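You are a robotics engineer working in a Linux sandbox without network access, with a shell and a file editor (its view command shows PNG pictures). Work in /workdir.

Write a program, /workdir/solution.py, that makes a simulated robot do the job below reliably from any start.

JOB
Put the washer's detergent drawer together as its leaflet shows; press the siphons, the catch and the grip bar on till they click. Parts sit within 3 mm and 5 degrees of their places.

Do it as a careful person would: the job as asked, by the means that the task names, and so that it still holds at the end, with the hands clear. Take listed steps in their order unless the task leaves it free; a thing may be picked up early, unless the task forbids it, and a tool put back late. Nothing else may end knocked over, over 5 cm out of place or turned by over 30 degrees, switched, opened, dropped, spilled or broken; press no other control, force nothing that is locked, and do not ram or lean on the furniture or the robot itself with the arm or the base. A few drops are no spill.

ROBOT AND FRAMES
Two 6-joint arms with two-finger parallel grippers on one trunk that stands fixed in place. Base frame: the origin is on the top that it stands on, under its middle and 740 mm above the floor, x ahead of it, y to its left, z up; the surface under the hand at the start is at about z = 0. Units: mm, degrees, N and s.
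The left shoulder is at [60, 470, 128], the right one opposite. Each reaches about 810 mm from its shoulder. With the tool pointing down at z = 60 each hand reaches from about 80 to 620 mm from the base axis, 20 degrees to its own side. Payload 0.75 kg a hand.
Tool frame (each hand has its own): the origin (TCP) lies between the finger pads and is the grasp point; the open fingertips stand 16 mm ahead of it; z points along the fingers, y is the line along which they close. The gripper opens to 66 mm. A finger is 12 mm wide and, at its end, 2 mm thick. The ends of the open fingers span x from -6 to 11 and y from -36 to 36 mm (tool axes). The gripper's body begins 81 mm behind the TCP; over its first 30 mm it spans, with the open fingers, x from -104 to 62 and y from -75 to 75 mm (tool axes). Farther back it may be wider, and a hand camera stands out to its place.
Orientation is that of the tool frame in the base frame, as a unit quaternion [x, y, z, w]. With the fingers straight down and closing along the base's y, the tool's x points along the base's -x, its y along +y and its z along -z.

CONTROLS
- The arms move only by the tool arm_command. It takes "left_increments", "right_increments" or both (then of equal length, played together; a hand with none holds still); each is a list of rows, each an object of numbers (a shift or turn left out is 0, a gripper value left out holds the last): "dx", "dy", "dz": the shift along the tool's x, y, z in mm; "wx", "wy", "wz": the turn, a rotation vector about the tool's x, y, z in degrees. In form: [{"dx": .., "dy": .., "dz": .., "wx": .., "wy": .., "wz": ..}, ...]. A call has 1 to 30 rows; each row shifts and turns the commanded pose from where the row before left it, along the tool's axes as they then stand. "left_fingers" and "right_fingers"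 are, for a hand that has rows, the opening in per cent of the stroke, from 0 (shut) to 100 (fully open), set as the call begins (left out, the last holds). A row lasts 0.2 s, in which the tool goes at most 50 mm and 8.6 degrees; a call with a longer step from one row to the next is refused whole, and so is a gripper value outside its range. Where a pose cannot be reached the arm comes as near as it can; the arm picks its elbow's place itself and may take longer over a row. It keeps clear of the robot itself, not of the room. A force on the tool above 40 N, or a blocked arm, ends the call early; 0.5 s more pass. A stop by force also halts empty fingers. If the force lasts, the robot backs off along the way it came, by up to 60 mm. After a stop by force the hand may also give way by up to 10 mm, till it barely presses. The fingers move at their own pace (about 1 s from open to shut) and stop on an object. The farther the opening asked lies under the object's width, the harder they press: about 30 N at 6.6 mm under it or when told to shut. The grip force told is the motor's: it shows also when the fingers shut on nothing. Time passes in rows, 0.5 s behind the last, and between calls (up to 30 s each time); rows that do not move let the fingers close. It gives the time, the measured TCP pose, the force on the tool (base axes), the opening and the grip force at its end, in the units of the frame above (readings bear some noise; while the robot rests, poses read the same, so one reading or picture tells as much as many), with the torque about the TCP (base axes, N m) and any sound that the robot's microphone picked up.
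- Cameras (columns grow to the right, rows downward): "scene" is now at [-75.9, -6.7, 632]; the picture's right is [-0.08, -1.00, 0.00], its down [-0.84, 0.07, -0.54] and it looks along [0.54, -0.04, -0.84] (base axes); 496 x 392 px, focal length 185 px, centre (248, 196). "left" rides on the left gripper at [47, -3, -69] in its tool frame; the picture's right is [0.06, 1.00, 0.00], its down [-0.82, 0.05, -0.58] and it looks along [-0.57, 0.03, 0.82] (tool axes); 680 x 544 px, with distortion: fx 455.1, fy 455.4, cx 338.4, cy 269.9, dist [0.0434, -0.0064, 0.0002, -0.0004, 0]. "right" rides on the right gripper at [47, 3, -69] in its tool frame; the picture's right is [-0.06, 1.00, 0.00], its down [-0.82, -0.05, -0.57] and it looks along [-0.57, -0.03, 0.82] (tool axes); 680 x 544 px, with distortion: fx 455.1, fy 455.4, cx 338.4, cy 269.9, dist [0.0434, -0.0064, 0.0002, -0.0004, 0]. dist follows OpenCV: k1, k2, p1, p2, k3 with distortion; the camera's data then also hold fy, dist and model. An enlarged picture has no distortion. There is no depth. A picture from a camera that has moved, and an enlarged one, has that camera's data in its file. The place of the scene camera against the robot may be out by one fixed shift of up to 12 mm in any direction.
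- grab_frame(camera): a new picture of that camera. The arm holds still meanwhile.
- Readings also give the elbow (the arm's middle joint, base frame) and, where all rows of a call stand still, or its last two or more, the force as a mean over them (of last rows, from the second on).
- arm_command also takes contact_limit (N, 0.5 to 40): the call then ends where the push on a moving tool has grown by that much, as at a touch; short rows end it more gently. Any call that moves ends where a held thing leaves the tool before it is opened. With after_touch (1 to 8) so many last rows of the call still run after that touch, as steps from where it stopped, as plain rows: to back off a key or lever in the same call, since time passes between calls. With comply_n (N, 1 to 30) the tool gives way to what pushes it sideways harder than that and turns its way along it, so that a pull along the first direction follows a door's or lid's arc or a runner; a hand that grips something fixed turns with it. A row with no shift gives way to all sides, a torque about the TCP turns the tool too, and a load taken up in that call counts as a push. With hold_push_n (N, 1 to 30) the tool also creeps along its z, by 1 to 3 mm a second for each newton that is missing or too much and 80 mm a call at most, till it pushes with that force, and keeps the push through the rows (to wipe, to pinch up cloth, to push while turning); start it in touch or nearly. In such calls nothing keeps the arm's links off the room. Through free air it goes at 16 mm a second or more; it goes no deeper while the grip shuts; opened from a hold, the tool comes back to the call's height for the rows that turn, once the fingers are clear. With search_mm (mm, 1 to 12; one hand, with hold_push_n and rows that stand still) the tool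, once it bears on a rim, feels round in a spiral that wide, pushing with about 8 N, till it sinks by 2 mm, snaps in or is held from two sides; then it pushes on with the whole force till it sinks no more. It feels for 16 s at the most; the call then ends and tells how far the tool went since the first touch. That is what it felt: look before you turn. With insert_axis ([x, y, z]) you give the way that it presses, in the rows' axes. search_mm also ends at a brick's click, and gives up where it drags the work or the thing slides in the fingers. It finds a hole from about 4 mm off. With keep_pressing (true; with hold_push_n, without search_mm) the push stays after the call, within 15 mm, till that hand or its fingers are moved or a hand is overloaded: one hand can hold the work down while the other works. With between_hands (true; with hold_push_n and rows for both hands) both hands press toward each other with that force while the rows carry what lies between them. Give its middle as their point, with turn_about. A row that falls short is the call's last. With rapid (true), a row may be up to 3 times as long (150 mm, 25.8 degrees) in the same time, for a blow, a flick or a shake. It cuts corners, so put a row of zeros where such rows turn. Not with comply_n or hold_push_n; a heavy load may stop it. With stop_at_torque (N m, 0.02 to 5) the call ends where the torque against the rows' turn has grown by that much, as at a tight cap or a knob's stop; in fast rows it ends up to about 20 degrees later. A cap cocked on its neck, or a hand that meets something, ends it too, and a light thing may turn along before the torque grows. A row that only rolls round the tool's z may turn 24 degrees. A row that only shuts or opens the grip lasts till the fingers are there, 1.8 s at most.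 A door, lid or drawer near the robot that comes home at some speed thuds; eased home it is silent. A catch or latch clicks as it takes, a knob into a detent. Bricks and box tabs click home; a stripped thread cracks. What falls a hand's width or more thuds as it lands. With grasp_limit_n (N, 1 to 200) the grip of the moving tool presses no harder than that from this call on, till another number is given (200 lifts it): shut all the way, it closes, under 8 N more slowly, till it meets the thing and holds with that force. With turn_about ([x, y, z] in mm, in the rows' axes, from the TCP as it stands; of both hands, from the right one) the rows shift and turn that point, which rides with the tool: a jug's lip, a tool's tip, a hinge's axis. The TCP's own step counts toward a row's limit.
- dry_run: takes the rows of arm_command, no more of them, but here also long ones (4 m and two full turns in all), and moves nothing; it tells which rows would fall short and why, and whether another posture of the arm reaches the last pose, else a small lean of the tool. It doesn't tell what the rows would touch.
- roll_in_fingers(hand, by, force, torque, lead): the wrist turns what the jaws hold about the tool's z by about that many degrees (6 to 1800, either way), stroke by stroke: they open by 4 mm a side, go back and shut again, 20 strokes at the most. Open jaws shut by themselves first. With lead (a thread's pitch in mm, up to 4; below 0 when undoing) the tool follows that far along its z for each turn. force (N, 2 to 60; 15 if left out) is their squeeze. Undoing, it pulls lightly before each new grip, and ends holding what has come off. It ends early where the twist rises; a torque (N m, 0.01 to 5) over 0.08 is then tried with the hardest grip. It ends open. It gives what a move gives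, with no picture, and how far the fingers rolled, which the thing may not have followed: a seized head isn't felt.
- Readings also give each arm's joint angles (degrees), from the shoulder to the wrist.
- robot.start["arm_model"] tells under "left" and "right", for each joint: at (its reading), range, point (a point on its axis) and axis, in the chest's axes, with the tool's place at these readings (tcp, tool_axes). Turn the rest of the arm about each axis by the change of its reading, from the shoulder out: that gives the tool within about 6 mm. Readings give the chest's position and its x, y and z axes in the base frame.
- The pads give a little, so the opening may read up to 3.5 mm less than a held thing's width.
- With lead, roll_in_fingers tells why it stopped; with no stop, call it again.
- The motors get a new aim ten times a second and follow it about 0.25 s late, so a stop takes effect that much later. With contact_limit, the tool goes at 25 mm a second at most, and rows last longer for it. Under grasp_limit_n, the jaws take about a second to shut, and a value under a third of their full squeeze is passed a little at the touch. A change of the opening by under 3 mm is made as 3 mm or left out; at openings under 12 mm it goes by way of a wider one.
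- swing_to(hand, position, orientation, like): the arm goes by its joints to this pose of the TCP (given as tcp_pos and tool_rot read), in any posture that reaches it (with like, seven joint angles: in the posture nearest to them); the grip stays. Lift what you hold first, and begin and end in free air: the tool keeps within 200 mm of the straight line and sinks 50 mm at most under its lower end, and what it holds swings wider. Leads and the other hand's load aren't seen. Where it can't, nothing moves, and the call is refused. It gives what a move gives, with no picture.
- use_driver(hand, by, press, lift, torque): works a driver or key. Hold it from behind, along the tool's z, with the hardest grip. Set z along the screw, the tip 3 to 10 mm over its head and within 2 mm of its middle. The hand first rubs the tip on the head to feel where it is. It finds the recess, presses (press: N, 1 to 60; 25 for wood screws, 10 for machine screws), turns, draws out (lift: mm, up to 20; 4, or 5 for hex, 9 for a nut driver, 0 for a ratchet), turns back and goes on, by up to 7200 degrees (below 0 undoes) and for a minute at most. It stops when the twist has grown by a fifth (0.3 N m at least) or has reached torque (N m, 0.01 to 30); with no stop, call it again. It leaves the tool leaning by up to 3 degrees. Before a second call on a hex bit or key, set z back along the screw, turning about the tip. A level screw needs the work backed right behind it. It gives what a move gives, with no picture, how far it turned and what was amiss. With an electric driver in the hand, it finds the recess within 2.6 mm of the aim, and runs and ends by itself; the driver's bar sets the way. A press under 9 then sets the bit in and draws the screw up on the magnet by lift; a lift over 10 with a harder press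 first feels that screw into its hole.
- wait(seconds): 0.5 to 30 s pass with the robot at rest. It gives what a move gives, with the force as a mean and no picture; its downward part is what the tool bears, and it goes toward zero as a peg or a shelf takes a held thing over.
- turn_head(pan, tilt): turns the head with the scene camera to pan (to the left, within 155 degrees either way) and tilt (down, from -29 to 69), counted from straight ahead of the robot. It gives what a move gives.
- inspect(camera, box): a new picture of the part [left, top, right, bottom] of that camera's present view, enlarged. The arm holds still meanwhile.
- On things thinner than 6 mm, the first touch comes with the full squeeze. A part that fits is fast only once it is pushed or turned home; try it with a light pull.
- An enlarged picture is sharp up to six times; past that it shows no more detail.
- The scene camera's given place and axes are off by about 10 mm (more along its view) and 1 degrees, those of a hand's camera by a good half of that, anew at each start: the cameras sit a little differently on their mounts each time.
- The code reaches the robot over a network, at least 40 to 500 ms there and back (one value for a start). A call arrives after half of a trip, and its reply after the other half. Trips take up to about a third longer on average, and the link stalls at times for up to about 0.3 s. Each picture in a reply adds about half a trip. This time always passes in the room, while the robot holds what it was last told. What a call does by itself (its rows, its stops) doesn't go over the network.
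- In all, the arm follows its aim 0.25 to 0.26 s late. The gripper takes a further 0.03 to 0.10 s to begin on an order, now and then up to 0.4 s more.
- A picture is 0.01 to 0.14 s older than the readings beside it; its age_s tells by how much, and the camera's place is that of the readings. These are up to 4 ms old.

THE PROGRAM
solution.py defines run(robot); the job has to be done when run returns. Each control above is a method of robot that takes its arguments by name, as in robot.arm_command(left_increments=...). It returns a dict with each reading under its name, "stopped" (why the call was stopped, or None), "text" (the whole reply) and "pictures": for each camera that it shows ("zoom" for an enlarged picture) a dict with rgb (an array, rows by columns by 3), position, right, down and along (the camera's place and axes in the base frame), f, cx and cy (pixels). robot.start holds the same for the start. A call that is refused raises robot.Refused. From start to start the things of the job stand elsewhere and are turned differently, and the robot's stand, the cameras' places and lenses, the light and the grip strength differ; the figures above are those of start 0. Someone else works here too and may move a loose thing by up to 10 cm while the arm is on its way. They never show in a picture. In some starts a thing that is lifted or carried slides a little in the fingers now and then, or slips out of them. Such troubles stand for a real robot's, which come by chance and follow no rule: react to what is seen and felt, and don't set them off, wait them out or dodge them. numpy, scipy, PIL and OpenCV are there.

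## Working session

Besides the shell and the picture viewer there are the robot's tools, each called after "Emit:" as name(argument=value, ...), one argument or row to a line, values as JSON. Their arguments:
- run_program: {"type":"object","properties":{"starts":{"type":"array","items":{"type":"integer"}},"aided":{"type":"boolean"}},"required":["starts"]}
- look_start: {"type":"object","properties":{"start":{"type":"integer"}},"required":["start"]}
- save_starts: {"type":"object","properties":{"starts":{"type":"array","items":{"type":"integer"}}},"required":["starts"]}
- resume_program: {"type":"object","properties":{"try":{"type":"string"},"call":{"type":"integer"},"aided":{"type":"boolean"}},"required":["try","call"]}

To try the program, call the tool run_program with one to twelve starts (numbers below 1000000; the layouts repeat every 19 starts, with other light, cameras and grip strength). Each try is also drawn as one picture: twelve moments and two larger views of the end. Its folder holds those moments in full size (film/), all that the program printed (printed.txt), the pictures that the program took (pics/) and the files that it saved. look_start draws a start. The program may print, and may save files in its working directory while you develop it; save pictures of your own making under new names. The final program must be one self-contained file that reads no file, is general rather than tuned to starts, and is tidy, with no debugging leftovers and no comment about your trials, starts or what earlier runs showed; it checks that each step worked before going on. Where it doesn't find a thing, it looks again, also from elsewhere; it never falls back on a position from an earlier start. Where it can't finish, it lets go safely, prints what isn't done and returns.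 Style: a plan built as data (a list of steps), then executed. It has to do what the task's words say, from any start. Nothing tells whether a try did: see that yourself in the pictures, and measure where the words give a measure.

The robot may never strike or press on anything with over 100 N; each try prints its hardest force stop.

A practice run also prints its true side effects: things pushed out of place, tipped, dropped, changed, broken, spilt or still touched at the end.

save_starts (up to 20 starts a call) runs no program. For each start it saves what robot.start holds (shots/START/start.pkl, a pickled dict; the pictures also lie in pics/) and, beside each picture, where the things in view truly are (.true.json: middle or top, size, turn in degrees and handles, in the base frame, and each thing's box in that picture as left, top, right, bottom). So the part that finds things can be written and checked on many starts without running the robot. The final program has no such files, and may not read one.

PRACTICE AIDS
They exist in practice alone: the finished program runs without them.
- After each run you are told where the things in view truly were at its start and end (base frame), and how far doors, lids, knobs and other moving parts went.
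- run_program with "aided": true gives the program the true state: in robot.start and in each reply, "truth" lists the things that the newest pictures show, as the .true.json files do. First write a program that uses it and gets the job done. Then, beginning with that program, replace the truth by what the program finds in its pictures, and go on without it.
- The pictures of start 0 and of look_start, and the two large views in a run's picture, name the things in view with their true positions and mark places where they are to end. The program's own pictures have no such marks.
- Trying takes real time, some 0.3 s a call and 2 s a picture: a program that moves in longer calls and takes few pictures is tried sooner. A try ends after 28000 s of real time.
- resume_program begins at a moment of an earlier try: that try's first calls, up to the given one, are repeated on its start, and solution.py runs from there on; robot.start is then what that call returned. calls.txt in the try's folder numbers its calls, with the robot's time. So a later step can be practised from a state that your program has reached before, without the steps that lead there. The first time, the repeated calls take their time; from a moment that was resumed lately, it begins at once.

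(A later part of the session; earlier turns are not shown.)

```bash
cd /workdir; cat dev/h_grasp.py; cat dev/j_plan.py
```

```text
# ---------------------------------------------------------------- choosing grasps

STANDOFF, LIFT, RISE, REGRASP_COST = 60.0, 45.0, 28.0, 5.0
SPOTS = [(x, side * y) for x in (-120, -60, 0, 60) for y in (215, 280, 345, 490) for side in SIGNS]
SPOTS += [(-240, y) for y in range(-200, 201, 100)]


@dataclass
class Access:
    """How an arm takes or leaves a part: the part's pose, the tool's pose in it, the fingers' opening,
    how cramped the hand is there, and whether the pose is the part's seat."""
    arm: Arm
    pose: np.ndarray
    grasp: np.ndarray
    width: float
    opening: float = 0.0
    tightness: float = np.inf
    final: bool = False

    @property
    def tool(self):
        return self.pose @ self.grasp


def backed(tool, distance):
    return tool @ frame([0, 0, -distance])


def hand_room(tool, gap, things):
    points, radii = hand_cloud(round(gap))
    return clearance(apply(tool, points), radii, things, 10.0)


def strain(arm, tools, rise):
    """How awkward each of these tool poses is for the arm; infinite if it can't come, stay and go."""
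    joints, able = arm.reach(tools, 20)
    above, able_above = arm.reach(shifted(tools, rise * UP), 10)
    able &= able_above & arm.reach(backed(tools, STANDOFF), 10)[1]
    elbow = 0.5 * (joints[..., 2] + above[..., 2])
    cost = (2 * (1 + tools[..., 2, 2]) + 2.5 * ramp(elbow, 70, 35) + ramp(joints[..., 4], 35, 14)
            + ramp(abs(joints[..., 5]), 130, 170) + ramp(abs(joints[..., 3]), 60, 120))
    return np.where(able & (tools[..., 2, 2] < -0.45), cost, np.inf)


class Planner:
    """Finds a grasp that takes a part to its seat, or the first of a few with stops to regrasp between."""

    def __init__(self, bench, part, slack):
        """The fingertips may brush the ground as if it lay lower by `slack`."""
        self.bench, self.part, self.slack = bench, part, slack
        self.others = [thing for thing in bench.things if thing not in (part, bench.board)] + [bench.pole]
        self.others += [Thing("", thing.shape, pose=frame(-slack * UP)) for thing in (bench.board, bench.table)]
        self.grasps, itself = [], [Thing("", part.shape, pose=np.eye(4))]
        for grasp, width, penalty in part.grasps:
            rooms = [hand_room(grasp @ frame(off), width + 1.5, itself) for off in ((0, 0, 0), (2, 0, 2), (-2, 0, 2))]
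            if rooms[0] > -1:
                self.grasps.append((grasp, width, penalty + 1.2 * (min(rooms) < -1)))
        self.twins = np.array([frame(axes=rot_z(turn)) for turn in part.turns])
        self.poses, self.costs, self.checked = [], [], {}

    def add(self, pose, rise=LIFT):
        """Adds a pose of the part, with a hopeful cost for each arm, grasp and twin of the pose."""
        tools = pose @ self.twins @ np.array([grasp for grasp, _, _ in self.grasps])[:, None]
        corners = np.array([np.concatenate(hand_pieces(width + 9)) for _, width, _ in self.grasps])
        lowest = (tools[..., 2, :3] @ corners.transpose(0, 2, 1)).min(-1) + tools[..., 2, 3]
        penalty = np.array([[penalty] for _, _, penalty in self.grasps])
        usable = lowest > apply(pose, self.part.shape.corners)[:, 2].min() - 2 - self.slack
        penalty = np.where(usable & ((penalty < REGRASP_ONLY) | (len(self.poses) != 1)), penalty, np.inf)
        self.poses.append(pose)
        self.costs.append(np.concatenate([strain(arm, tools, rise) + penalty for arm in self.bench.arms]))

    def access(self, index, hold, twin):
        """The access with the widest opening that has room; its tightness is infinite if none has."""
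        grasp, width, _ = self.grasps[hold % len(self.grasps)]
        arm = self.bench.arms[hold // len(self.grasps)]
        way = Access(arm, self.poses[index] @ self.twins[twin], grasp, width, final=index == 1)
        things, shut = self.others + [Thing("", self.part.shape, pose=way.pose)], hand_room(way.tool, width, self.others)
        for wider in (22, 14, 9) if shut > 0.9 else ():
            way.opening = min(max(width + wider, 13), STROKE)
            rooms = list(itertools.takewhile(lambda room: room > min(2, wider / 10), (
                hand_room(backed(way.tool, back), way.opening, things) for back in (0, 12, 30))))
            if len(rooms) == 3:
                spare = min(hand_room(backed(way.tool, STANDOFF), STROKE, things),
                            hand_room(shifted(way.tool, 20 * UP), width, self.others))
                if spare > 3:
                    way.tightness = (22 - wider) / 10 + 1.5 * ramp(min(shut, *rooms), 4, 1) + 2 * ramp(spare, 10, 3)
                break
        return way

    def free(self, pose):
        """Whether the ground is level and clear all round the part in this pose."""
        points = apply(pose, self.part.shape.bounds.skin(10)) * [1, 1, 0]
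        points = np.concatenate([points + 14 * side for side in (X, -X, Y, -Y)])
        ground = ground_height(points)
        return np.ptp(ground) == 0 and clearance(points + (ground[0] + 6.5) * UP, 0 * ground, self.others) > 4

    def stops(self):
        """Poses in which the part could be set down: near its way, and between the arms."""
        part, found = self.part, []
        near = sorted(SPOTS, key=lambda spot: sum(norm(spot - pose[:2, 3]) for pose in self.poses))
        for up in part.stands:
            for yaw in range(0, 180 if up[2] > 0.99 and len(part.turns) > 1 else 360, 30):
                for spots, count in ((near, 3), (sorted(SPOTS, key=lambda spot: abs(spot[1])), 1)):
                    found += itertools.islice(filter(self.free, (resting(part.shape, up, yaw, s) for s in spots)), count)
        return found

    def cheapest(self):
        """The cheapest chain of (pose, hold, twin) from the first pose to the second, as far as is known."""
        costs = np.array([cost.min(1) for cost in self.costs])
        ahead = [costs[1]]
        for _ in range(2 * (len(costs) > 2)):
            ahead.append((costs + (costs + ahead[-1]).min(1, keepdims=True)).min(0) + REGRASP_COST)
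        totals = [(costs[0] + later).min() for later in ahead]
        level, index, chain = int(np.argmin(totals)), 0, []
        for level in range(level, -1, -1):
            hold = int((costs[index] + ahead[level]).argmin())
            after = int((costs[:, hold] + (costs + ahead[level - 1]).min(1)).argmin()) if level else 1
            chain += [(place, hold, int(self.costs[place][hold].argmin())) for place in (index, after)]
            index = after
        return min(totals), chain

    def plan(self, seat, rise):
        """Returns the access to take the part by and the one to leave it by, or None."""
        self.add(self.part.pose)
        self.add(seat, rise)
        while True:
            total, chain = self.cheapest()
            unchecked = [link for link in chain if link not in self.checked]
            if total > 2 * REGRASP_COST and len(self.poses) == 2 and (stops := self.stops()):
                for stop in stops:
                    self.add(stop)
            elif total == np.inf:
                return None
            elif unchecked:
                index, hold, twin = link = unchecked[0]
                self.checked[link] = self.access(*link)
                self.costs[index][hold, twin] += self.checked[link].tightness
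            else:
                return self.checked[chain[0]], self.checked[chain[1]]


def choose_grasp(bench, part, seat, rise):
    for slack in (0, 2.5, 5):
        if ways := Planner(bench, part, slack).plan(seat, rise):
            return ways
    raise Setback(f"no grasp takes the {part.name} to its place")


# ---------------------------------------------------------------- the plan

@dataclass(frozen=True)
class Step:
    """A part, what it goes on, its seat there, the heights over that seat of the edges that it has to
    get past, and whether it is pressed on till it clicks."""
    part: str
    host: str
    seat: tuple
    lips: tuple
    clicks: bool = False


PLAN = [
    Step("long divider", "drawer body", (5, 0, 4), (48, 44)),
    Step("liquid flap", "drawer body", (-29.7, 45, 4), (48, 44)),
    Step("short divider", "drawer body", (-29.7, -45, 4), (48, 44)),
    Step("softener cup", "drawer body", (34.8, 68, 4), (48, 12)),
    Step("bleach cup", "drawer body", (34.8, -12, 4), (48, 12)),
    Step("softener siphon", "softener cup", (0, 0, 8.2), (30,), clicks=True),
    Step("bleach siphon", "bleach cup", (0, 0, 8.2), (30,), clicks=True),
    Step("release catch", "drawer body", (35, -85, 36), (12,), clicks=True),
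    Step("front panel", "drawer body", (0, 144.5, 0), (52, 50)),
    Step("grip bar", "front panel", (0, 0, 66), (8,), clicks=True),
]


ATTEMPTS = 6


def fetch(bench, step):
    """Gets the step's part into a hand, held so that it can be fitted. Returns how it is to be left,
    or None if it turns out to sit in its place."""
    part = bench.parts[step.part]
    for _ in range(5):
        if not any(arm.load for arm in bench.arms):
            bench.locate(part)
            if seated(bench, step):
                return None
            seat = bench.find(step.host).pose @ frame(step.seat)
            bench.origin, bench.errand = choose_grasp(bench, part, seat, step.lips[0] + RISE)
            note("plan", part=part.name, hand=bench.origin.arm.hand, final=bench.errand.final, leans=[angle_between(w.tool[:3, 2], -UP) for w in (bench.origin, bench.errand)], width=bench.origin.width, joints=bench.origin.arm.solve(bench.errand.tool, 0))
            take(bench, part, bench.origin)
            if not engaged(bench, step):
                lift(bench, bench.origin.arm, LIFT)
        if bench.errand.final:
            return bench.errand
        set_down(bench, bench.errand)
    raise Setback(f"the {part.name} can't be taken the right way")


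def do_step(bench, step):
    if bench.body.score < 0.45:
        bench.find_body()
    part, way = bench.parts[step.part], fetch(bench, step)
    if way:
        Fitting(bench, step, way).carry_out()
    part.on_body = inv(bench.body.pose) @ part.pose


def recover(bench):
    """Gets both hands clear of the work after a setback."""
    for arm in sorted(bench.arms, key=lambda arm: arm.load is None):
        with suppress(Setback):
            if bench.room(arm, arm.joints) < 8:
                arm.relax()
                lift(bench, arm, 15)
            if not arm.load and arm.gap < STROKE - 3:
                arm.set_gap(STROKE)


def persist(bench, action, *arguments):
    """Carries out an action, and takes it up afresh after each setback. Tells whether it was done."""
    for _ in range(ATTEMPTS):
        try:
            action(bench, *arguments)
            return True
        except Setback as trouble:
            print(f"Setback: {trouble}.")
            note("SETBACK", why=trouble)
            recover(bench)
    return False


def withdraw(bench):
    """Puts what is still held back where it was taken from, and takes both arms aside."""
    if any(arm.load for arm in bench.arms):
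        set_down(bench, bench.origin)
    for arm in sorted(bench.arms, key=lambda arm: -arm.tool()[2, 3]):
        bench.park(arm)


def run(robot):
    bench, steps = Bench(robot), list(PLAN)
    if persist(bench, Bench.survey):
        while steps and persist(bench, do_step, steps[0]):
            print(f"The {steps.pop(0).part} is in place.")
    persist(bench, withdraw)
    print("Not done: " + ", ".join(step.part for step in steps) + "." if steps else "The drawer is put together.")
```

```bash
cd /workdir; cat dev/i_hands.py
```

```text
# ---------------------------------------------------------------- taking and leaving parts

FINGERTIPS = np.array([TIP + 8 * X, TIP - 8 * X])


def confirm(bench, arm, part):
    """Checks a loose part's pose once more from just above it; returns it as this arm has to aim for it."""
    view, expected, results = bench.look(arm), part.pose, []
    shifts = sweep(view, [part], bench.things, [np.eye(4)], 6 * view.f / norm(part.middle - view.middle))
    for part.pose in [expected] + [pan(view, part.middle, pixels) @ expected for _, pixels in shifts]:
        results.append((refine(part.sightings + [view], part, bench.things, doubt(2.5, 2), 3), part.pose))
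    result, part.pose = max(results, key=lambda entry: entry[0].score(part) + entry[0].score(view))
    note("pregrasp", view, [part], score=result.score(view), all=result.score(part), colour=overlap(view, part, *colour_masks(view, part, bench.things)), n=result.counts.get((view, part)), moved=twist_between(expected, part.pose, part.middle), arm=twist_between(view.pose, arm.tool() @ arm.mount, part.middle)[:3])
    if result.counts.get((view, part), 0) > 15 and result.score(view) < 0.45:
        part.pose = expected
        raise Setback(f"the {part.name} isn't where it was")
    return arm.tool() @ arm.mount @ inv(view.pose) @ part.pose


def take(bench, part, way):
    """Grips a loose part."""
    arm, part.pose = way.arm, way.pose
    bench.park(arm.mate)
    bench.move(arm, arm.solve(backed(way.tool, STANDOFF), 0))
    way.pose = confirm(bench, arm, part)
    arm.set_gap(way.opening)
    for back, across, down in ((22, 1.5, 4), (0, 1.2, 1.5)):
        arm.glide(backed(way.tool, back))
        arm.settle(backed(way.tool, back), FINGERTIPS, across, down)
    miss = twist_between(np.eye(4), inv(way.tool) @ arm.tool())
    arm.set_gap(0, 8)
    note("gripped", gap=arm.gap, width=way.width, miss=miss, after=twist_between(np.eye(4), inv(way.tool) @ arm.tool()))
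    part.sightings = []
    if not max(0.8, way.width - 4) < arm.gap < way.width + 2.5:
        let_go(arm, max(way.opening, arm.gap + 8))
        raise Setback(f"the fingers didn't close on the {part.name} as they should")
    arm.load, arm.held_gap, arm.grip = part, arm.gap, inv(way.grasp @ nudged(np.eye(4), miss * [1, 0, 1, 0, 1, 0]))


def lift(bench, arm, least):
    """Takes the hand straight up by that much at least, and on till it is clear of all things."""
    goals = [shifted(arm.tool(), height * UP) for height in np.arange(least, 110, 10)]
    goals = [goal for goal in goals if arm.solve(goal, 5) is not None]
    if goals:
        arm.glide(next((goal for goal in goals if bench.room(arm, arm.solve(goal, 5)) > 8), goals[-1]), 7)


def let_go(arm, opening):
    """Opens the fingers and draws them back the way they point."""
    arm.load = None
    arm.relax()
    arm.set_gap(opening)
    arm.glide(backed(arm.tool(), 25), 5, 0)
    arm.glide(backed(arm.tool(), STANDOFF - 25))
    arm.set_gap(STROKE, 4)


def grip_doubt(arm, shift, turn):
    """The covariance of a held part's pose, from the doubts along and about the tool's axes."""
    tool = arm.tool()
    lever = np.radians(np.cross(tool[:3, :3].T, arm.load.middle - tool[:3, 3])).T
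    rates = np.block([[tool[:3, :3], lever], [np.zeros((3, 3)), tool[:3, :3]]])
    return rates @ doubt(shift, turn) @ rates.T


def track(bench, arm, views, shift, turn):
    """Measures the pose of what the arm holds, which may be off by so much along and about the tool's axes,
    or by much more if it has slid in the fingers. Returns the score."""
    part, tool, view = arm.load, arm.tool(), views[-1]
    expected, best = part.pose, (0.0, part.pose)
    for shift, turn, lead in ((shift, turn, 0), ((6, 2, 6), (2, 20, 2), 0.07)):
        part.pose, steps = expected, int(turn[1] * np.radians(part.shape.radius) / 0.6)
        covariance = grip_doubt(arm, shift, turn)
        motions = [nudged(np.eye(4), np.r_[0, 0, 0, angle * tool[:3, 1]], apply(tool, [TIP[0], 0, 8]))
                   for angle in np.linspace(-2.5, 2.5, 2 * steps + 1) * turn[1] * (steps > 0)]
        reach = 2.5 * max(shift) * view.f / norm(part.middle - view.middle) + 4
        starts = [pan(view, part.middle, pixels) @ motion @ expected
                  for motion, pixels in sweep(view, [part], bench.things, motions, reach)]
        score = best_fit(views, part, bench.things, [expected] + starts, (expected, covariance))
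        if lead: note("widetrack", score=score, before=best[0], moved=twist_between(expected, part.pose, part.middle))
        if score > best[0] + lead:
            best = score, part.pose
        if score > 0.64:
            break
    score, part.pose = best
    for v in views: note("track", v, [part, bench.body], score=score, moved=twist_between(expected, part.pose, part.middle))
    arm.grip = inv(tool) @ part.pose
    return score


def set_down(bench, way):
    """Puts the held part down on a free spot, to take it again in another way."""
    arm, part = way.arm, way.arm.load
    bench.move(arm, arm.solve(shifted(way.tool, LIFT * UP), 0))
    picture, joints = bench.photograph(arm)
    track(bench, arm, [bench.view(arm, joints, picture)], (2.5, 1, 2.5), (1, 5, 1))
    goal = nearest_twin(part, way.pose, part.pose) @ inv(arm.grip)
    arm.glide(shifted(goal, 8 * UP))
    arm.glide(goal, 2, 0)
    let_go(arm, way.opening)


# ---------------------------------------------------------------- fitting a part into its seat

class Fitting:
    """Steers the part that an arm holds into its seat, while the other hand's camera watches."""

    def __init__(self, bench, step, way):
        self.bench, self.step, self.way = bench, step, way
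        self.arm, self.part, self.host = way.arm, bench.parts[step.part], bench.find(step.host)
        corners = self.part.shape.bounds.corners
        self.feet = corners[corners[:, 2] == corners[:, 2].min()]
        self.views, self.force = {}, 0.0

    @property
    def seat(self):
        return nearest_twin(self.part, self.host.pose @ frame(self.step.seat), self.part.pose)

    @property
    def miss(self):
        """From each of the part's lower corners to its place."""
        return apply(self.seat, self.feet) - apply(self.part.pose, self.feet)

    @property
    def height(self):
        return -self.miss[:, 2].min()

    def goal(self, height):
        return shifted(self.seat, height * UP) @ inv(self.arm.grip)

    def sight(self, arm):
        """An enlarged picture of the part and its seat, placed by the drawer body as that was last seen.
        Returns it with the pose at which its camera was expected and the doubt about that."""
        bench, corners, seat = self.bench, self.part.shape.bounds.corners, self.seat
        around = seat[:3, 3] + block((-50, 50), (-50, 50), (45,))
        picture, joints = bench.photograph(arm, np.r_[apply(self.part.pose, corners), apply(seat, corners), around])
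        view, own, earlier = bench.view(arm, joints, picture), arm.camera_doubt(joints), self.views.get(arm)
        if earlier is not None:
            view.pose, view.score = earlier.pose @ inv(earlier.told) @ view.told, earlier.score
            own = own * min(1, 0.15 + norm(view.middle - earlier.middle) / 20) ** 2
        expected, loose = view.pose, 2 * own + doubt((2.5, 2.5, 0), (0, 0, 0.6))
        score = fit([(view, bench.body)], {view: (expected, loose)}, bench.things, (6, 4, 3)).score(view)
        if score < view.score - 0.04:
            nearby, view.pose = view.pose, expected
            shifts = [(x, y, 0) for x, y in itertools.product((-4, 0, 4), repeat=2)]
            if place_camera(view, [bench.body], bench.things, loose, shifts).score(view) < score + 0.03:
                view.pose = nearby
        self.views[arm] = view
        return view, (expected, own)

    def look(self):
        """Takes a picture with each hand and finds from both where the drawer body has slid to."""
        bench, body = self.bench, self.bench.body
        priors = dict(self.sight(arm) for arm in (self.arm, self.arm.mate))
        views, priors[body] = list(priors), (body.pose, doubt((2, 2, 0.01), (0.01, 0.01, 0.7)))
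        result = fit([(view, body) for view in views], priors, bench.things, (4, 3, 2.5))
        bench.place_fitted()
        for view in views:
            view.score = result.score(view)
        note("sight", score=[v.score for v in views], own=twist_between(priors[views[0]][0], views[0].pose, self.part.middle), mate=twist_between(priors[views[1]][0], views[1].pose, self.part.middle)[:3], body=twist_between(priors[body][0], body.pose, self.part.middle)[[0, 1, 5]])
        body.score = result.score(body)
        if body.score < 0.45:
            for view in views: note("badsight", view, [body])
            raise Setback("the drawer body isn't where it was")
        return views

    def see(self, shift=(1, 0.6, 1), turn=(0.4, 1.5, 0.4)):
        """Measures the held part against its seat; it may have moved in the fingers by so much."""
        score = track(self.bench, self.arm, self.look(), shift, turn)
        note("  at", miss=self.miss[[0, 3]].ravel(), pressed=self.arm.tool()[2, 3] - self.arm.tool(self.arm.aim - self.arm.lag)[2, 3], force=self.force)
        if score < 0.35:
            raise Setback(f"the {self.part.name} isn't seen in the hand")

    def post_watcher(self):
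        """Takes the other hand's camera to where it adds most to the holding hand's own."""
        bench, arm, part = self.bench, self.arm, self.part
        now, distance = (arm.joints, part.pose), max(200, 2.2 * part.shape.radius)
        seated = arm.reach(self.goal(0), 0)[0], self.seat
        posts = bench.viewpoints(arm.mate, (part.middle + apply(self.seat, part.shape.middle)) / 2,
                                 (distance, distance + 60), (24, 36, 50), (now[0], seated[0]))
        costs = np.zeros(len(posts))
        for (arm.joints, part.pose), weight in ((seated, 0.3), (now, 1)):
            own = 0.3 * bench.insights(arm, [arm.joints], part)[0]
            costs += [weight * vagueness(part, own + more) for more in bench.insights(arm.mate, posts, part)]
        bench.take_best(arm.mate, posts, costs)

    def measure(self):
        """The first look at the held part over its seat, and at the part that it goes on."""
        bench, host = self.bench, self.host
        self.post_watcher()
        self.see((2.5, 2, 2.5), (1.5, 5, 1.5))
        if host is not bench.body:
            was = host.pose
            result = fit([(view, host) for view in self.views.values()], {host: (host.pose, doubt(0.7, 0.5))},
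                         bench.things, (8, 6, 4, 3, 2.5))
            if result.score(host) > 0.45:
                host.on_body = inv(bench.body.pose) @ host.pose
            bench.place_fitted()
            for view in self.views.values(): note("host", view, [host], score=result.score(host), moved=twist_between(was, host.pose, self.seat[:3, 3]))

    def feel(self, drop, sway, lever=0.0):
        """Goes down so far, swaying, and corrects what the part is off to the sides and tilted. A part that
        has turned in the fingers is tilted back further by `lever`, to bear on its high end."""
        arm, middle = self.arm, apply(self.part.pose, self.feet).mean(0)
        twist = twist_between(self.part.pose, shifted(self.seat, -self.miss[:, 2].mean() * UP), middle)
        closing = arm.tool()[:3, 1]
        tilt = 0.7 * twist[3:] * [1, 1, 0] + lever * (twist[3:] @ closing) * closing
        aside = nudged(np.eye(4), np.clip(0.7 * twist, -2, 2) * [1, 1, 0, 0, 0, 1], middle)
        onward = nudged(np.eye(4), np.r_[0, 0, -drop, np.clip(tilt, -2.5, 2.5)], middle)
        reply = arm.wiggle(aside, onward, apply(arm.grip, self.feet), sway)
        self.force = reply[arm.hand + "_wrist_force"][2]
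        return reply

    def pass_lip(self, lip):
        """Feels the part past an edge that lies so high over its seat; tells whether it went in."""
        stalls = 0
        while self.height > lip - 2.5:
            before, askew = self.height, np.ptp(self.miss[:, 2])
            if stalls > 3 or askew > 13:
                return False
            if before > lip + 8:
                self.feel(before - lip - 3, swaying(0.8, 6 + int(before - lip) // 3))
            elif before < lip + 2 and askew > 3:
                self.feel(np.clip(4 - askew / 2, 0, 2), swaying(2.2 + 0.3 * stalls, 26, (1, 1.5)), lever=0.9)
            else:
                self.feel(1.2 if stalls else 3.5, swaying(1.6 + 0.4 * stalls, 26))
            self.see()
            stalls = stalls + 1 if self.height > before - 0.8 and self.height < lip + 2 else 0
        return True

    def insert(self):
        """Gets the part past all the edges on the way to its seat."""
        arm, top = self.arm, self.step.lips[0]
        self.bench.move(arm, arm.solve(shifted(self.way.tool, (top + RISE) * UP), 0))
        arm.glide(self.goal(top + 16))
        self.measure()
        for _ in range(4):
            arm.glide(self.goal(top + 12), 3)
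            arm.glide(self.goal(top + 3.5), 2)
            self.see()
            if all(self.pass_lip(lip) for lip in self.step.lips):
                return
            note("retry")
            arm.glide(shifted(arm.tool(), (top + 16 + self.miss[:, 2].max()) * UP), 4, 0)
            self.see()
        raise Setback(f"the {self.part.name} doesn't go in")

    def lower(self):
        """Takes the part down to its seat between the guides that it has entered."""
        for _ in range(4):
            lowest = -self.miss[:, 2].mean()
            if lowest < 1 or lowest < 3 and self.force > 9:
                break
            self.feel(lowest + 1, swaying(0.8, 6 + int(lowest / 3)))
            self.see()
        if np.abs(self.miss[:, :2].mean(0)).max() > 3.5 or self.height > 8:
            raise Setback(f"the {self.part.name} doesn't go down to its seat")

    def press(self):
        """Takes the part down and presses it on till it clicks."""
        self.feel(self.height - 1, swaying(0.8, 6 + int(self.height / 3)))
        self.arm.press(self.part.middle)
        self.part.clicked = self.arm.clicked
        if not self.part.clicked:
            self.see((2.5, 1, 2.5), (1, 4, 1))
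            if engaged(self.bench, self.step):
                let_go(self.arm, self.way.opening)
            raise Setback(f"the {self.part.name} doesn't click")

    def check(self):
        """Looks at the part with both cameras once it is let go."""
        bench, part = self.bench, self.part
        part.on_body = inv(bench.body.pose) @ part.pose
        try:
            views = self.look()
        finally:
            part.on_body = None
        starts = [part.pose] + [shifted(self.seat, height * UP) for height in (0, 2, 4)]
        score = best_fit(views, part, bench.things, starts, (self.seat, doubt(3, 3)))
        note("check", views[0], [part, bench.body], score=score, off=twist_between(self.seat, part.pose, part.middle))
        note("check", views[1], [part, bench.body])
        if score < 0.45 or not seated(bench, self.step):
            raise Setback(f"the {part.name} isn't seen in its seat")

    def carry_out(self):
        self.arm.clicked = self.part.clicked = False
        if engaged(self.bench, self.step):
            self.measure()
        else:
            self.insert()
        if self.step.clicks:
            self.press()
        else:
            self.lower()
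        let_go(self.arm, self.way.opening)
        self.check()


def misfit(bench, step):
    """The twist by which the step's part, as last seen, is off its seat."""
    part, seat = bench.parts[step.part], bench.find(step.host).pose @ frame(step.seat)
    return twist_between(nearest_twin(part, seat, part.pose), part.pose, part.middle)


def engaged(bench, step):
    """Whether the part is past all the edges on the way to its seat."""
    off = misfit(bench, step)
    return norm(off[:2]) < 4 and off[2] < step.lips[-1] - 2 and norm(off[3:]) < 8


def seated(bench, step):
    off = misfit(bench, step)
    return bench.parts[step.part].clicked == step.clicks and np.abs(off[:3]).max() < 3 and norm(off[3:]) < 4.5
```

```bash
cd /workdir; cat dev/lg.sh; cat dev/jl.py; cat dev/mont.py; cat dev/off.py; cat dev/ck.py; ls runs | tail -12; cat runs/034_start34/printed.txt; grep -n "STEP short" runs/034_start34/dev.txt; awk '/STEP short/,0' runs/034_start34/dev.txt | grep -v "_fix" | cut -c1-220 | head -150
```

```text
#!/bin/bash
# usage: lg.sh run_dir [from-pattern]
awk -v p="${2:-.}" '$0~p{f=1} f' /workdir/runs/$1/dev.txt | grep -v "_fix\|_track\|^ *File\|^  *~\|^    \|_check $\|sight score\|_scan\|lifted\|CHECKP" | cut -c1-${3:-150}
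exec(open('/workdir/dev/off.py').read())
L=pickle.load(open(f'/workdir/runs/{sys.argv[1]}/log.pkl','rb')); hand=sys.argv[2]; k=list(SIDES).index(hand)
lo,hi=int(sys.argv[3]),int(sys.argv[4])
prev=None
f=lambda v,p=2:' '.join(f'%{p+4}.{p}f'%x for x in v)
for i,(n,name,args,r,st) in enumerate(L):
    if name!='arm_command' or hand+'_increments' not in args: continue
    nxt=[e for e in L[i+1:] if e[4]]
    if not nxt: break
    aim,lag=nxt[0][4][k]; q=inverse(hand,tool_pose(r,hand))[0]
    if lo<=n<=hi: print(n,'%2d'%len(args[hand+'_increments']),'q',f(q,1),'| dq',f(q-prev if prev is not None else q*0),'| aim-q',f(aim-q),'| lag',f(st[k][1]),'| F',f(r[hand+'_wrist_force'],0))
    prev=q
import sys,glob
from PIL import Image, ImageDraw
# usage: mont.py out cols rot scale files...
out=sys.argv[1]; cols=int(sys.argv[2]); rot=int(sys.argv[3]); sc=float(sys.argv[4]); fs=sys.argv[5:]
ims=[Image.open(f).convert('RGB').rotate(rot) for f in fs]
ims=[i.resize((int(i.width*sc),int(i.height*sc)),Image.LANCZOS) for i in ims]
w=max(i.width for i in ims); h=max(i.height for i in ims)
M=Image.new('RGB',(w*cols,h*((len(ims)+cols-1)//cols)))
for k,i in enumerate(ims):
    ImageDraw.Draw(i).text((3,3),fs[k].split('/')[-1],fill=(255,255,0))
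    M.paste(i,((k%cols)*w,(k//cols)*h))
M.save(out)
# offline helpers
import json,glob,sys,pickle,time,os
from PIL import Image
for f in sorted(glob.glob('/workdir/dev/[a-z]_*.py')): exec(compile(open(f).read(),f,'exec'))
np.set_printoptions(precision=2,suppress=True,linewidth=200)
def loadpic(path):
    c=json.load(open(path[:-4]+'.json')); c={k:np.array(v) if isinstance(v,list) else v for k,v in c.items()}
    c['rgb']=np.array(Image.open(path).convert('RGB')); return c
def startmount(s,h):
    d=pickle.load(open(f'/workdir/shots/{s}/start.pkl','rb')); return inv(tool_pose(d,h))@camera_pose(d['pictures'][h])
def own_screens(M,gap=66,m=4): return [Screen(apply(inv(M),p),m) for p in hand_pieces(gap)[:4]]
def draw(view,things,sc=1,others=None):
    im=cv2.resize(view.rgb,None,fx=sc,fy=sc,interpolation=cv2.INTER_CUBIC)
    for t in things:
        s=view.samples(t,things if others is None else others,4,3000)
        for u in (view.project(apply(t.pose,s[:,0]))[0]+.5)*sc-.5: cv2.circle(im,tuple((u*16).round().astype(int)),11,(255,0,0) if t.colour not in('orange','brown') else (0,255,255),-1,cv2.LINE_AA,4)
    return im
def sheet(ims,cols,out='/tmp/m.png',sc=1,flip=True,labels=None):
    ims=[cv2.resize(i[::-1,::-1] if flip else i,None,fx=sc,fy=sc,interpolation=cv2.INTER_AREA) for i in ims]
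    h=max(i.shape[0] for i in ims); w=max(i.shape[1] for i in ims)
    M=np.zeros((h*((len(ims)+cols-1)//cols),w*cols,3),np.uint8)
    for k,i in enumerate(ims):
        if labels: cv2.putText(i,str(labels[k]),(3,14),0,.45,(255,255,0),1)
        M[k//cols*h:k//cols*h+i.shape[0],k%cols*w:k%cols*w+i.shape[1]]=i
    Image.fromarray(M).save(out)
def truth(s):
    d={}
    for c in ['scene','left','right']:
        for t in json.load(open(f'/workdir/shots/{s}/pics/000_{c}.true.json'))['things']: d[t['name']]=t
    return d
# offline: load a checkpoint
src="import os\n"+''.join(open(f).read() for f in sorted(__import__('glob').glob('/workdir/dev/[a-z]_*.py')))+open('/workdir/dev/devtail.txt').read()
exec(compile(src,'all','exec'))
exec(open('/workdir/dev/off.py').read().replace("for f in sorted(glob.glob('/workdir/dev/[a-z]_*.py')): exec(compile(open(f).read(),f,'exec'))",""))
DEV['robot']=None
def note(*a,**k): print(a[0],' '.join('%s=%s' % (x, fmt(y)) for x, y in k.items()))
def offview(b,arm,path):
    pic=loadpic(path); j=arm.joints_at(camera_pose(pic)@inv(arm.told_mount))
    arm.joints=inverse(arm.hand,camera_pose(pic)@inv(arm.told_mount))[0]; 
    return pic,arm.joints
028_start7
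029_start1
030_start1
031_start1
032_start1
033_start1
034_start22
034_start23
034_start25
034_start27
034_start34
034_start37
Setback: the short divider is nowhere to be seen.
Setback: the left arm was stopped in row 4 (left hand): the force on the tool passed its limit at 90 N (the readings are from after the stop); the commanded pose is now the measured one.
Setback: the left arm was stopped in row 15 (left hand): the force on the tool passed its limit at 40 N (the readings are from after the stop); the commanded pose is now the measured one.
Setback: the way is out of the left arm's reach.
Setback: the way is out of the left arm's reach.
Setback: the way is out of the left arm's reach.
FAILED short divider
112:[134 317s] STEP short divider
[134 317s] STEP short divider
[136 322s] v071_locate score=0.68 moved=[-167.3 259.0 -38.1 -35.8 85.8 37.0] at=[-297.3 569.0 1.94] tilt=90.82
[139 332s] v073_locate score=0.65 moved=[114.7 -348.1 8.7 -15.8 -6.4 159.9] at=[-182.7 220.9 10.6] tilt=102.40
[141 341s] v075_locate score=0.20 moved=[0.00 0.00 0.00 0.00 0.00 0.00] at=[-182.7 220.9 10.6] tilt=102.40
[144 350s] v077_scan 
[146 356s] v079_scan 
[151 366s] v081_scan 
[153 369s] v083_scan 
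[160 384s] v085_scan 
[167 399s] v087_scan 
[173 408s] v089_scan 
[180 420s] v091_scan 
[182 423s] v093_scan 
[188 438s] v095_scan 
[193 448s] v097_scan 
[195 451s] v099_scan 
[200 464s] v101_scan 
[202 468s] v103_scan 
[204 473s] v105_scan 
[206 479s] v107_scan 
[208 484s] v109_scan 
[210 488s] v111_scan 
[212 494s] v113_scan 
[214 497s] v115_scan 
[216 502s] v117_locate score=0.49 moved=[183.0 153.3 -31.7 -1.91 92.1 0.42] at=[118.1 129.7 10.5] tilt=90.00
[221 518s] v119_scan 
[223 523s] v121_scan 
[225 527s] v123_scan 
[231 537s] v125_scan 
[233 540s] v127_scan 
[238 552s] v129_scan 
[240 556s] v131_scan 
[246 569s] v133_scan 
[248 574s] v135_scan 
[250 580s] v137_scan 
[252 584s] v139_scan 
[254 589s] v141_scan 
[257 592s] v143_scan 
[263 606s] v145_scan 
[270 618s] v147_scan 
[272 625s] v149_locate score=0.06 moved=[-2.76 1.22 -0.25 1.00 -0.55 4.60] at=[-162.7 -600.0 0.33] tilt=101.00
[274 629s] v151_scan 
[276 634s] v153_scan 
[278 640s] v155_scan 
[280 644s] v157_scan 
[282 649s] v159_scan 
[284 654s] v161_scan 
[286 659s] v163_scan 
[288 664s] v165_scan 
[293 671s] v167_scan 
[295 676s] v169_scan 
[304 696s] v171_scan 
[306 700s] v173_scan 
[311 709s] v175_scan 
[317 721s] v177_scan 
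[320 726s] v179_scan 
[326 740s] v181_scan 
[330 748s] v183_scan 
[333 752s] v185_scan 
[336 760s] v187_scan 
[339 765s] v189_scan 
[339 765s] SETBACK why=the short divider is nowhere to be seen
[348 786s] v191_scan 
[350 791s] v193_scan 
[356 804s] v195_scan 
[358 808s] v197_scan 
[364 826s] v199_scan 
[366 830s] v201_scan 
[369 838s] v203_scan 
[371 841s] v205_scan 
[376 858s] v207_scan 
[378 863s] v209_locate score=0.20 moved=[0.00 -0.00 -0.00 0.00 0.00 0.00] at=[-129.9 310.4 39.0] tilt=0.25
[379 865s] STOPPED stopped in row 4 (left hand): the force on the tool passed its limit at 90 N (the readings are from after the stop); the commanded pose is now the measured one
[380 867s] SETBACK why=the left arm was stopped in row 4 (left hand): the force on the tool passed its limit at 90 N (the readings are from after the stop); the commanded pose is now the measured one
[382 872s] v211_scan 
[384 876s] v213_scan 
[386 879s] v215_scan 
[388 883s] v217_scan 
[390 885s] v219_scan 
[392 890s] v221_scan 
[396 900s] v223_scan 
[398 904s] v225_scan 
[401 912s] v227_scan 
[404 924s] v229_scan 
[408 937s] v231_scan 
[411 947s] v233_scan 
[413 952s] v235_scan 
[415 956s] v237_scan 
[417 960s] v239_scan 
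[420 964s] v241_locate score=0.78 moved=[0.85 -0.42 0.99 -1.96 -2.61 0.20] at=[-128.8 309.6 41.0] tilt=3.49
[424 976s] v243_locate score=0.50 moved=[-180.8 152.6 -10.9 -1.38 5.2 -20.7] at=[-309.6 462.1 30.0] tilt=4.69
[428 986s] v245_scan 
[432 991s] v247_scan 
[436 995s] v249_scan 
[440 1006s] v251_scan 
[443 1016s] v253_locate score=0.54 moved=[-110.1 -200.4 -9.4 -1.29 -0.29 -40.5] at=[-239.6 109.7 30.1] tilt=0.56
[446 1019s] v255_scan 
[450 1030s] v257_scan 
[454 1042s] v259_scan 
[456 1051s] STOPPED stopped in row 15 (left hand): the force on the tool passed its limit at 40 N (the readings are from after the stop); the commanded pose is now the measured one
[457 1052s] SETBACK why=the left arm was stopped in row 15 (left hand): the force on the tool passed its limit at 40 N (the readings are from after the stop); the commanded pose is now the measured one
[460 1061s] v261_locate score=0.20 moved=[-0.60 -0.19 0.09 0.24 -0.06 1.23] at=[-322.5 270.5 1.26] tilt=96.35
[463 1069s] v263_scan 
[465 1072s] v265_locate score=0.69 moved=[-0.19 0.18 -0.31 0.73 0.63 0.09] at=[-130.7 310.5 40.1] tilt=0.97
[468 1075s] v267_locate score=0.69 moved=[0.31 -0.37 -0.41 -0.59 -0.46 -0.06] at=[-130.3 310.1 39.7] tilt=0.38
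[468 1075s] plan part=short divider hand=left final=True leans=(39.92 40.00) width=3 joints=[72.8 44.2 61.1 -42.7 66.3 -89.7]
[472 1082s] v269_pregrasp score=0.70 all=0.74 colour=0.87 n=58 moved=[0.23 -0.06 -0.27 -0.04 -0.05 -0.07] arm=[0.58 0.38 0.05]
[473 1086s] SETBACK why=the way is out of the left arm's reach
[476 1090s] v271_locate score=0.68 moved=[-0.06 -0.06 -0.01 -0.13 0.01 -0.14] at=[-130.2 310.0 39.4] tilt=0.42
[479 1094s] v273_locate score=0.69 moved=[0.05 -0.13 0.17 -0.05 -0.20 0.07] at=[-130.1 309.9 39.6] tilt=0.33
[479 1094s] plan part=short divider hand=left final=True leans=(39.69 40.00) width=3 joints=[72.8 44.2 61.1 -42.7 66.3 -89.8]
[482 1098s] v275_pregrasp score=0.68 all=0.74 colour=0.85 n=58 moved=[0.13 0.33 -0.10 0.08 0.09 0.00] arm=[0.43 0.16 0.95]
[483 1101s] SETBACK why=the way is out of the left arm's reach
[486 1105s] v277_locate score=0.69 moved=[-0.01 0.07 -0.44 0.18 0.49 0.15] at=[-130.0 310.3 39.0] tilt=0.71
[489 1109s] v279_locate score=0.69 moved=[-0.29 -0.11 0.33 0.00 -0.28 -0.02] at=[-130.3 310.2 39.4] tilt=0.43
[489 1109s] plan part=short divider hand=left final=True leans=(39.96 40.00) width=3 joints=[72.8 44.2 61.1 -42.7 66.3 -89.8]
[492 1112s] v281_pregrasp score=0.68 all=0.74 colour=0.86 n=58 moved=[0.38 0.01 -0.41 0.14 0.06 -0.15] arm=[0.36 0.60 0.97]
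[493 1116s] SETBACK why=the way is out of the left arm's reach
[494 1118s] FAILED short divider
```

```bash
cd /workdir; python3 dev/jl.py 034_start34 left 370 384; python3 dev/jl.py 034_start34 left 450 460; python3 - <<'E'
import pickle
L=pickle.load(open('/workdir/runs/034_start34/log.pkl','rb'))
for e in L:
    if e[0] in (377,378,379,380,455,456,457):
        print(e[0],e[1],{k:(len(v) if isinstance(v,list) else v) for k,v in e[2].items()}); print(e[3]['text'][:900]); print()
        if e[0] in (379,): 
            for r in e[2]['left_increments']: print({k:round(v,1) for k,v in r.items()})
E
cd runs/034_start34; ls | head -30; python3 ../../dev/mont.py /tmp/m.png 3 0 0.7 v071* v073* v075* v209* v241* v265*
```

```text
372  8 q 100.1  -6.6 105.4  11.2  78.1 -25.3 | dq  15.57 -11.56  17.50   7.18 -19.40   0.83 | aim-q -52.73   0.93 -29.15  -0.60  36.05 -13.15 | lag -37.11  -1.75 -11.61   6.55  16.74 -12.28 | F   -0   -9    2
373 23 q  88.8 -17.7 113.0  11.5  68.6  38.2 | dq -11.29 -11.17   7.62   0.34  -9.49  63.48 | aim-q -55.59   8.22 -37.35   1.99  38.11 -14.57 | lag -37.56  -1.30 -12.06   6.10  17.19 -12.54 | F   -1   -7    0
374 20 q  58.0 -37.5 114.5   7.6  84.1 100.9 | dq -30.75 -19.74   1.44  -3.91  15.52  62.74 | aim-q -54.49  27.61 -56.60   1.78  34.34 -16.39 | lag -38.01  -0.85 -12.51   5.65  17.64 -12.99 | F    1   -4   -2
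375 14 q  48.8 -11.8 111.3  14.3  79.9  89.8 | dq  -9.21  25.67  -3.13   6.72  -4.24 -11.12 | aim-q -45.73  20.09 -53.92  -5.40  39.02  -5.88 | lag -38.46  -0.40 -12.96   5.20  18.09 -13.44 | F   -6    6   -4
377 12 q  73.2 -15.5 146.1  12.5  46.5  77.0 | dq  24.35  -3.71  34.79  -1.76 -33.39 -12.82 | aim-q -59.68  -5.29 -27.71  -8.42  40.62 -18.21 | lag -38.91   0.05 -13.41   4.75  18.54 -12.99 | F    0    1    4
379 16 q  79.5  -8.6 145.9  18.6  38.1  71.9 | dq   6.32   6.90  -0.23   6.08  -8.36  -5.01 | aim-q   0.00  -0.00   0.00  -0.00  -0.00   0.00 | lag -39.36  -0.40 -13.86   4.30  18.99 -13.44 | F    2   -1    8
381 27 q  14.9  30.3  38.0   3.5 125.5 -13.1 | dq -64.61  38.88 -107.87 -15.12  87.31 -85.04 | aim-q   1.30   4.55 -10.65  -2.20   6.31  -5.76 | lag -39.36  -0.40 -13.86   4.30  18.99 -13.44 | F  -14    4   -9
451 30 q -54.9  70.1  37.9   0.3  98.0 -147.0 | dq  60.92  10.11  20.11  32.29 -19.40  20.88 | aim-q  68.64 -61.71  19.50   9.14  16.78 236.07 | lag -27.66  -0.75 -12.48   5.97  13.57  -8.04 | F  -12  -15    4
452 24 q -56.6  70.3  39.6  -0.2  97.0 -150.3 | dq  -1.71   0.21   1.72  -0.41  -1.06  -3.34 | aim-q -14.00 -46.63  -1.91  -7.98  33.04  74.08 | lag -27.66  -0.75 -12.48   5.97  13.57  -8.04 | F    4    6    1
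453 23 q -101.9  26.6  91.8 -16.4  82.5 -173.4 | dq -45.25 -43.78  52.19 -16.24 -14.47 -23.02 | aim-q 104.48 -38.00 -21.56  25.66  47.12 197.13 | lag -27.21  -1.20 -12.03   5.52  14.02  -7.59 | F    2  -10    0
455 30 q -59.1  69.7  56.5  -4.4  85.5 -171.6 | dq  42.79  43.10 -35.35  11.97   3.03   1.77 | aim-q  61.69 -81.11  13.79  13.69  44.08 195.36 | lag -26.76  -1.65 -12.48   5.97  14.47  -7.14 | F   -8  -12    6
456 26 q -19.8  32.8  83.1   1.4  78.9 -116.3 | dq  39.23 -36.89  26.60   5.83  -6.69  55.33 | aim-q  -0.00  -0.00   0.00   0.00  -0.00  -0.00 | lag -26.76  -1.65 -12.48   5.97  14.47  -7.14 | F   -9   -4    2
458 30 q  28.7 -13.0 124.7  16.8  76.5 -135.8 | dq  48.58 -45.75  41.65  15.42  -2.37 -19.50 | aim-q -75.35  44.10 -54.13  -9.46  16.84  12.36 | lag -26.76  -1.65 -12.48   5.97  14.47  -7.14 | F    7   -3    1
459  4 q  31.0 -13.9 126.1  16.9  75.7 -136.2 | dq   2.25  -0.95   1.34   0.05  -0.83  -0.41 | aim-q   0.14  -1.34  -0.07   0.11  -0.07   0.17 | lag -26.76  -1.65 -12.48   5.97  14.47  -7.14 | F    7   -3    1
377 arm_command {'left_increments': 12}
time_s: 863.3
left_tcp_pos: [92.8, 252.6, 40.7]
left_tool_rot: [-0.106, 0.991, -0.045, -0.072]
left_wrist_force: [0.3, 1.1, 4.1]
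left_mean force: [1.27, 0.51, 4.13]
left_moment: [0.16, 0.12, 0.02]
left_finger_gap: 65.8
left_grip_force: 0.0
left_joint angles: [73.1, -15.4, 0.0, 146.1, 12.8, 46.4, 76.7]
left_elbow: [53.9, 491.2, 433.0]
right_tcp_pos: [201.9, -104.5, 286.1]
right_tool_rot: [0.768, -0.624, 0.114, 0.087]
right_wrist_force: [-1.6, -3.9, -2.0]
right_mean force: [-1.16, -3.8, -1.7]
right_moment: [0.12, 0.0, 0.0]
right_finger_gap: 65.5
right_grip_force: 0.1
right_joint angles: [73.0, 18.6, 0.0, 55.1, -9.6, 120.3, -32.6]
right_elbow: [105.0, -323.9, 392.9]
left joints allow a turn about the tool's z of: [250.0, -90.0]
chest position: [0.0, 0.0, 128.0]
chest axes: [[1.0, 0.0, 0.0], [0.0, 1.0, 0.0], [0.0, 0.0, 1.0]]

378 inspect {'camera': 'left', 'box': 4}
1.02 times; it has an f, cx and cy of its own

379 arm_command {'left_increments': 16}
time_s: 865.2
left_tcp_pos: [64.7, 228.2, 18.2]
left_tool_rot: [-0.058, 0.992, -0.064, -0.092]
left_wrist_force: [1.6, -0.9, 8.3]
left_moment: [0.58, 0.15, -0.08]
left_finger_gap: 65.7
left_grip_force: 0.1
left_joint angles: [79.6, -8.5, 0.0, 145.8, 18.6, 38.1, 71.9]
left_elbow: [62.9, 456.0, 433.9]
right_tcp_pos: [202.1, -104.5, 286.0]
right_tool_rot: [0.767, -0.625, 0.114, 0.088]
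right_wrist_force: [-1.4, -2.7, -2.4]
right_moment: [0.04, 0.05, -0.01]
right_finger_gap: 65.5
right_grip_force: 0.0
right_joint angles: [73.0, 18.6, 0.0, 55.1, -9.6, 120.4, -32.6]
right_elbow: [105.0, -323.9, 392.9]
left joints allow a turn about the tool's z of: [240.0, -100.0]
chest position: [0.0, 0.0, 128.0]
chest axes: [[1.0, 0.0, 0.0], [0.0, 1.0, 0.0001], [0.0, -0.0001, 1.0]]
stops so far: 1, the hardest at 90 N
stopped in row 4 (left hand): the force on the tool passed its limit at 90 N (the readings a

{'dx': 23.2, 'dy': -17.7, 'dz': 21.5, 'wx': 1.7, 'wy': 2.1, 'wz': 3.3}
{'dx': 23.7, 'dy': -14.2, 'dz': 22.4, 'wx': 1.5, 'wy': 2.2, 'wz': 2.8}
{'dx': 23.8, 'dy': -10.6, 'dz': 23.0, 'wx': 1.2, 'wy': 2.2, 'wz': 2.3}
{'dx': 23.4, 'dy': -6.8, 'dz': 23.4, 'wx': 1.0, 'wy': 2.1, 'wz': 1.9}
{'dx': -2.7, 'dy': 3.2, 'dz': -17.1, 'wx': -0.8, 'wy': 0.2, 'wz': 3.3}
{'dx': -2.9, 'dy': 7.5, 'dz': -25.9, 'wx': -1.2, 'wy': 0.3, 'wz': 4.8}
{'dx': -0.5, 'dy': 13.4, 'dz': -32.2, 'wx': -1.5, 'wy': 0.4, 'wz': 5.7}
{'dx': 5.0, 'dy': 19.3, 'dz': -35.3, 'wx': -1.7, 'wy': 0.6, 'wz': 6.0}
{'dx': 12.8, 'dy': 22.9, 'dz': -34.7, 'wx': -1.8, 'wy': 0.9, 'wz': 5.8}
{'dx': 20.8, 'dy': 22.4, 'dz': -30.8, 'wx': -1.6, 'wy': 1.1, 'wz': 5.2}
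{'dx': 25.7, 'dy': 18.2, 'dz': -24.6, 'wx': -1.2, 'wy': 1.3, 'wz': 4.3}
{'dx': 25.3, 'dy': 11.9, 'dz': -17.3, 'wx': -0.7, 'wy': 1.2, 'wz': 3.2}
{'dx': 19.0, 'dy': 6.0, 'dz': -10.2, 'wx': -0.3, 'wy': 0.9, 'wz': 2.1}
{'dx': 7.3, 'dy': 1.7, 'dz': -3.4, 'wx': -0.1, 'wy': 0.3, 'wz': 0.7}
{'dx': 0.0, 'dy': 0.0, 'dz': 0.0, 'wx': 0.0, 'wy': 0.0, 'wz': 0.0}
{'dx': 0.0, 'dy': 0.0, 'dz': 0.0, 'wx': 0.0, 'wy': 0.0, 'wz': 0.0}
380 swing_to {'hand': 'left', 'position': 3, 'like': 7, 'orientation': 4}
time_s: 867.0
left_tcp_pos: [221.8, 247.9, 77.6]
left_tool_rot: [-0.263, 0.951, -0.103, -0.128]
left_wrist_force: [-4.4, 3.1, -0.6]
left_moment: [-0.05, -0.2, 0.07]
left_finger_gap: 65.8
left_grip_force: 0.0
left_joint angles: [40.4, -8.8, 0.0, 132.7, 22.7, 56.8, 58.6]
left_elbow: [70.0, 462.1, 434.1]
right_tcp_pos: [202.1, -104.5, 286.0]
right_tool_rot: [0.767, -0.625, 0.114, 0.088]
right_wrist_force: [0.6, 1.4, 1.4]
right_moment: [-0.01, 0.05, 0.03]
right_finger_gap: 65.5
right_grip_force: 0.1
right_joint angles: [73.0, 18.6, 0.0, 55.0, -9.6, 120.3, -32.6]
right_elbow: [105.0, -323.9, 392.9]
chest position: [0.0, 0.0, 128.0]
chest axes: [[1.0, 0.0, 0.0], [0.0, 1.0, 0.0], [0.0, 0.0, 1.0]]
stops so far: 1, the hardest at 90 N

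455 arm_command {'left_increments': 30}
time_s: 1047.2
left_tcp_pos: [272.8, 855.2, -170.6]
left_tool_rot: [0.807, 0.523, -0.262, 0.084]
left_wrist_force: [-7.8, -11.6, 5.7]
left_moment: [0.2, -0.21, 0.07]
left_finger_gap: 65.8
left_grip_force: 0.0
left_joint angles: [-59.1, 69.7, 0.0, 56.4, -4.4, 85.5, -171.7]
left_elbow: [214.9, 728.9, 176.1]
left hand out of reach, approached as far as the arm can: row 16 (row 16: joint 2 at its end (1 is at the shoulder); short by 19.0 mm and 2.0 degrees)
right_tcp_pos: [352.2, -464.0, 306.2]
right_tool_rot: [-0.51, 0.857, -0.037, -0.058]
right_wrist_force: [1.1, 0.1, 0.5]
right_moment: [0.02, -0.02, -0.02]
right_finger_gap: 65.5
right_grip_force: 0.1
right_joint angles: [5.7, -8.5, 0.0, 84.9, -7.0, 107.8, -57.8]
right_elbow: [74.2, -469.0, 433.9]
left joints allow a turn about the tool's z of: [0.0, -340.0]
chest position: [0.0, 0.0, 128.0]
chest axes: [[1.0, 0.0, 0.0], [0.0, 1.0, 0.0], [

456 arm_command {'left_increments': 26}
time_s: 1050.8
left_tcp_pos: [468.1, 612.2, 23.6]
left_tool_rot: [0.737, 0.664, -0.123, -0.037]
left_wrist_force: [-8.8, -4.5, 1.8]
left_moment: [-0.11, -0.38, 0.02]
left_finger_gap: 65.8
left_grip_force: 0.1
left_joint angles: [-19.9, 32.9, 0.0, 83.0, 1.4, 78.8, -116.4]
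left_elbow: [259.9, 542.0, 348.0]
right_tcp_pos: [351.9, -464.4, 306.3]
right_tool_rot: [-0.51, 0.857, -0.037, -0.058]
right_wrist_force: [0.8, 0.4, -0.1]
right_moment: [-0.01, 0.01, -0.03]
right_finger_gap: 65.5
right_grip_force: 0.2
right_joint angles: [5.7, -8.5, 0.0, 84.9, -7.0, 107.8, -57.8]
right_elbow: [74.2, -469.0, 433.9]
left joints allow a turn about the tool's z of: [50.0, -290.0]
chest position: [0.0, -0.2, 128.0]
chest axes: [[1.0, -0.0004, 0.0], [0.0004, 1.0, 0.0], [0.0, 0.0, 1.0]]
stops so far: 2, the hardest at 90 N
stopped in row 15 (left hand): the force on the tool passed its limit at 40 N (the readin

457 swing_to {'hand': 'left', 'position': 3, 'like': 7, 'orientation': 4}
time_s: 1052.3
left_tcp_pos: [384.5, 775.3, 81.6]
left_tool_rot: [0.608, 0.777, -0.157, 0.046]
left_wrist_force: [-0.7, -1.9, -3.9]
left_moment: [0.22, -0.06, 0.04]
left_finger_gap: 65.8
left_grip_force: 0.0
left_joint angles: [-46.3, 33.2, 0.0, 71.4, 6.9, 92.9, -123.2]
left_elbow: [208.0, 625.1, 345.9]
right_tcp_pos: [352.2, -464.0, 306.2]
right_tool_rot: [-0.511, 0.857, -0.037, -0.058]
right_wrist_force: [1.0, 0.5, 1.7]
right_moment: [0.02, 0.18, 0.01]
right_finger_gap: 65.5
right_grip_force: 0.0
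right_joint angles: [5.7, -8.5, 0.0, 85.0, -7.0, 107.7, -57.8]
right_elbow: [74.2, -469.0, 433.9]
chest position: [0.0, 0.0, 128.0]
chest axes: [[1.0, 0.0001, 0.0], [-0.0001, 1.0, 0.0], [0.0, 0.0, 1.0]]
stops so far: 2, the hardest at 90 N

calls.txt
ck_held_liquid_flap_94.pkl
ck_held_long_divider_56.pkl
ck_liquid_flap.pkl
ck_long_divider.pkl
ck_survey.pkl
dev.txt
film
film.png
log.pkl
pics
printed.txt
solution.py
v001_bearings.jpg
v002_fix.jpg
v003_fix.jpg
v004_fix.jpg
v005_fix.jpg
v006_fix.jpg
v007_scan.jpg
v008_fix.jpg
v009_scan.jpg
v010_fix.jpg
v011_scan.jpg
v012_fix.jpg
v013_scan.jpg
v014_fix.jpg
v015_fix.jpg
v016_fix.jpg
v017_fix.jpg
```

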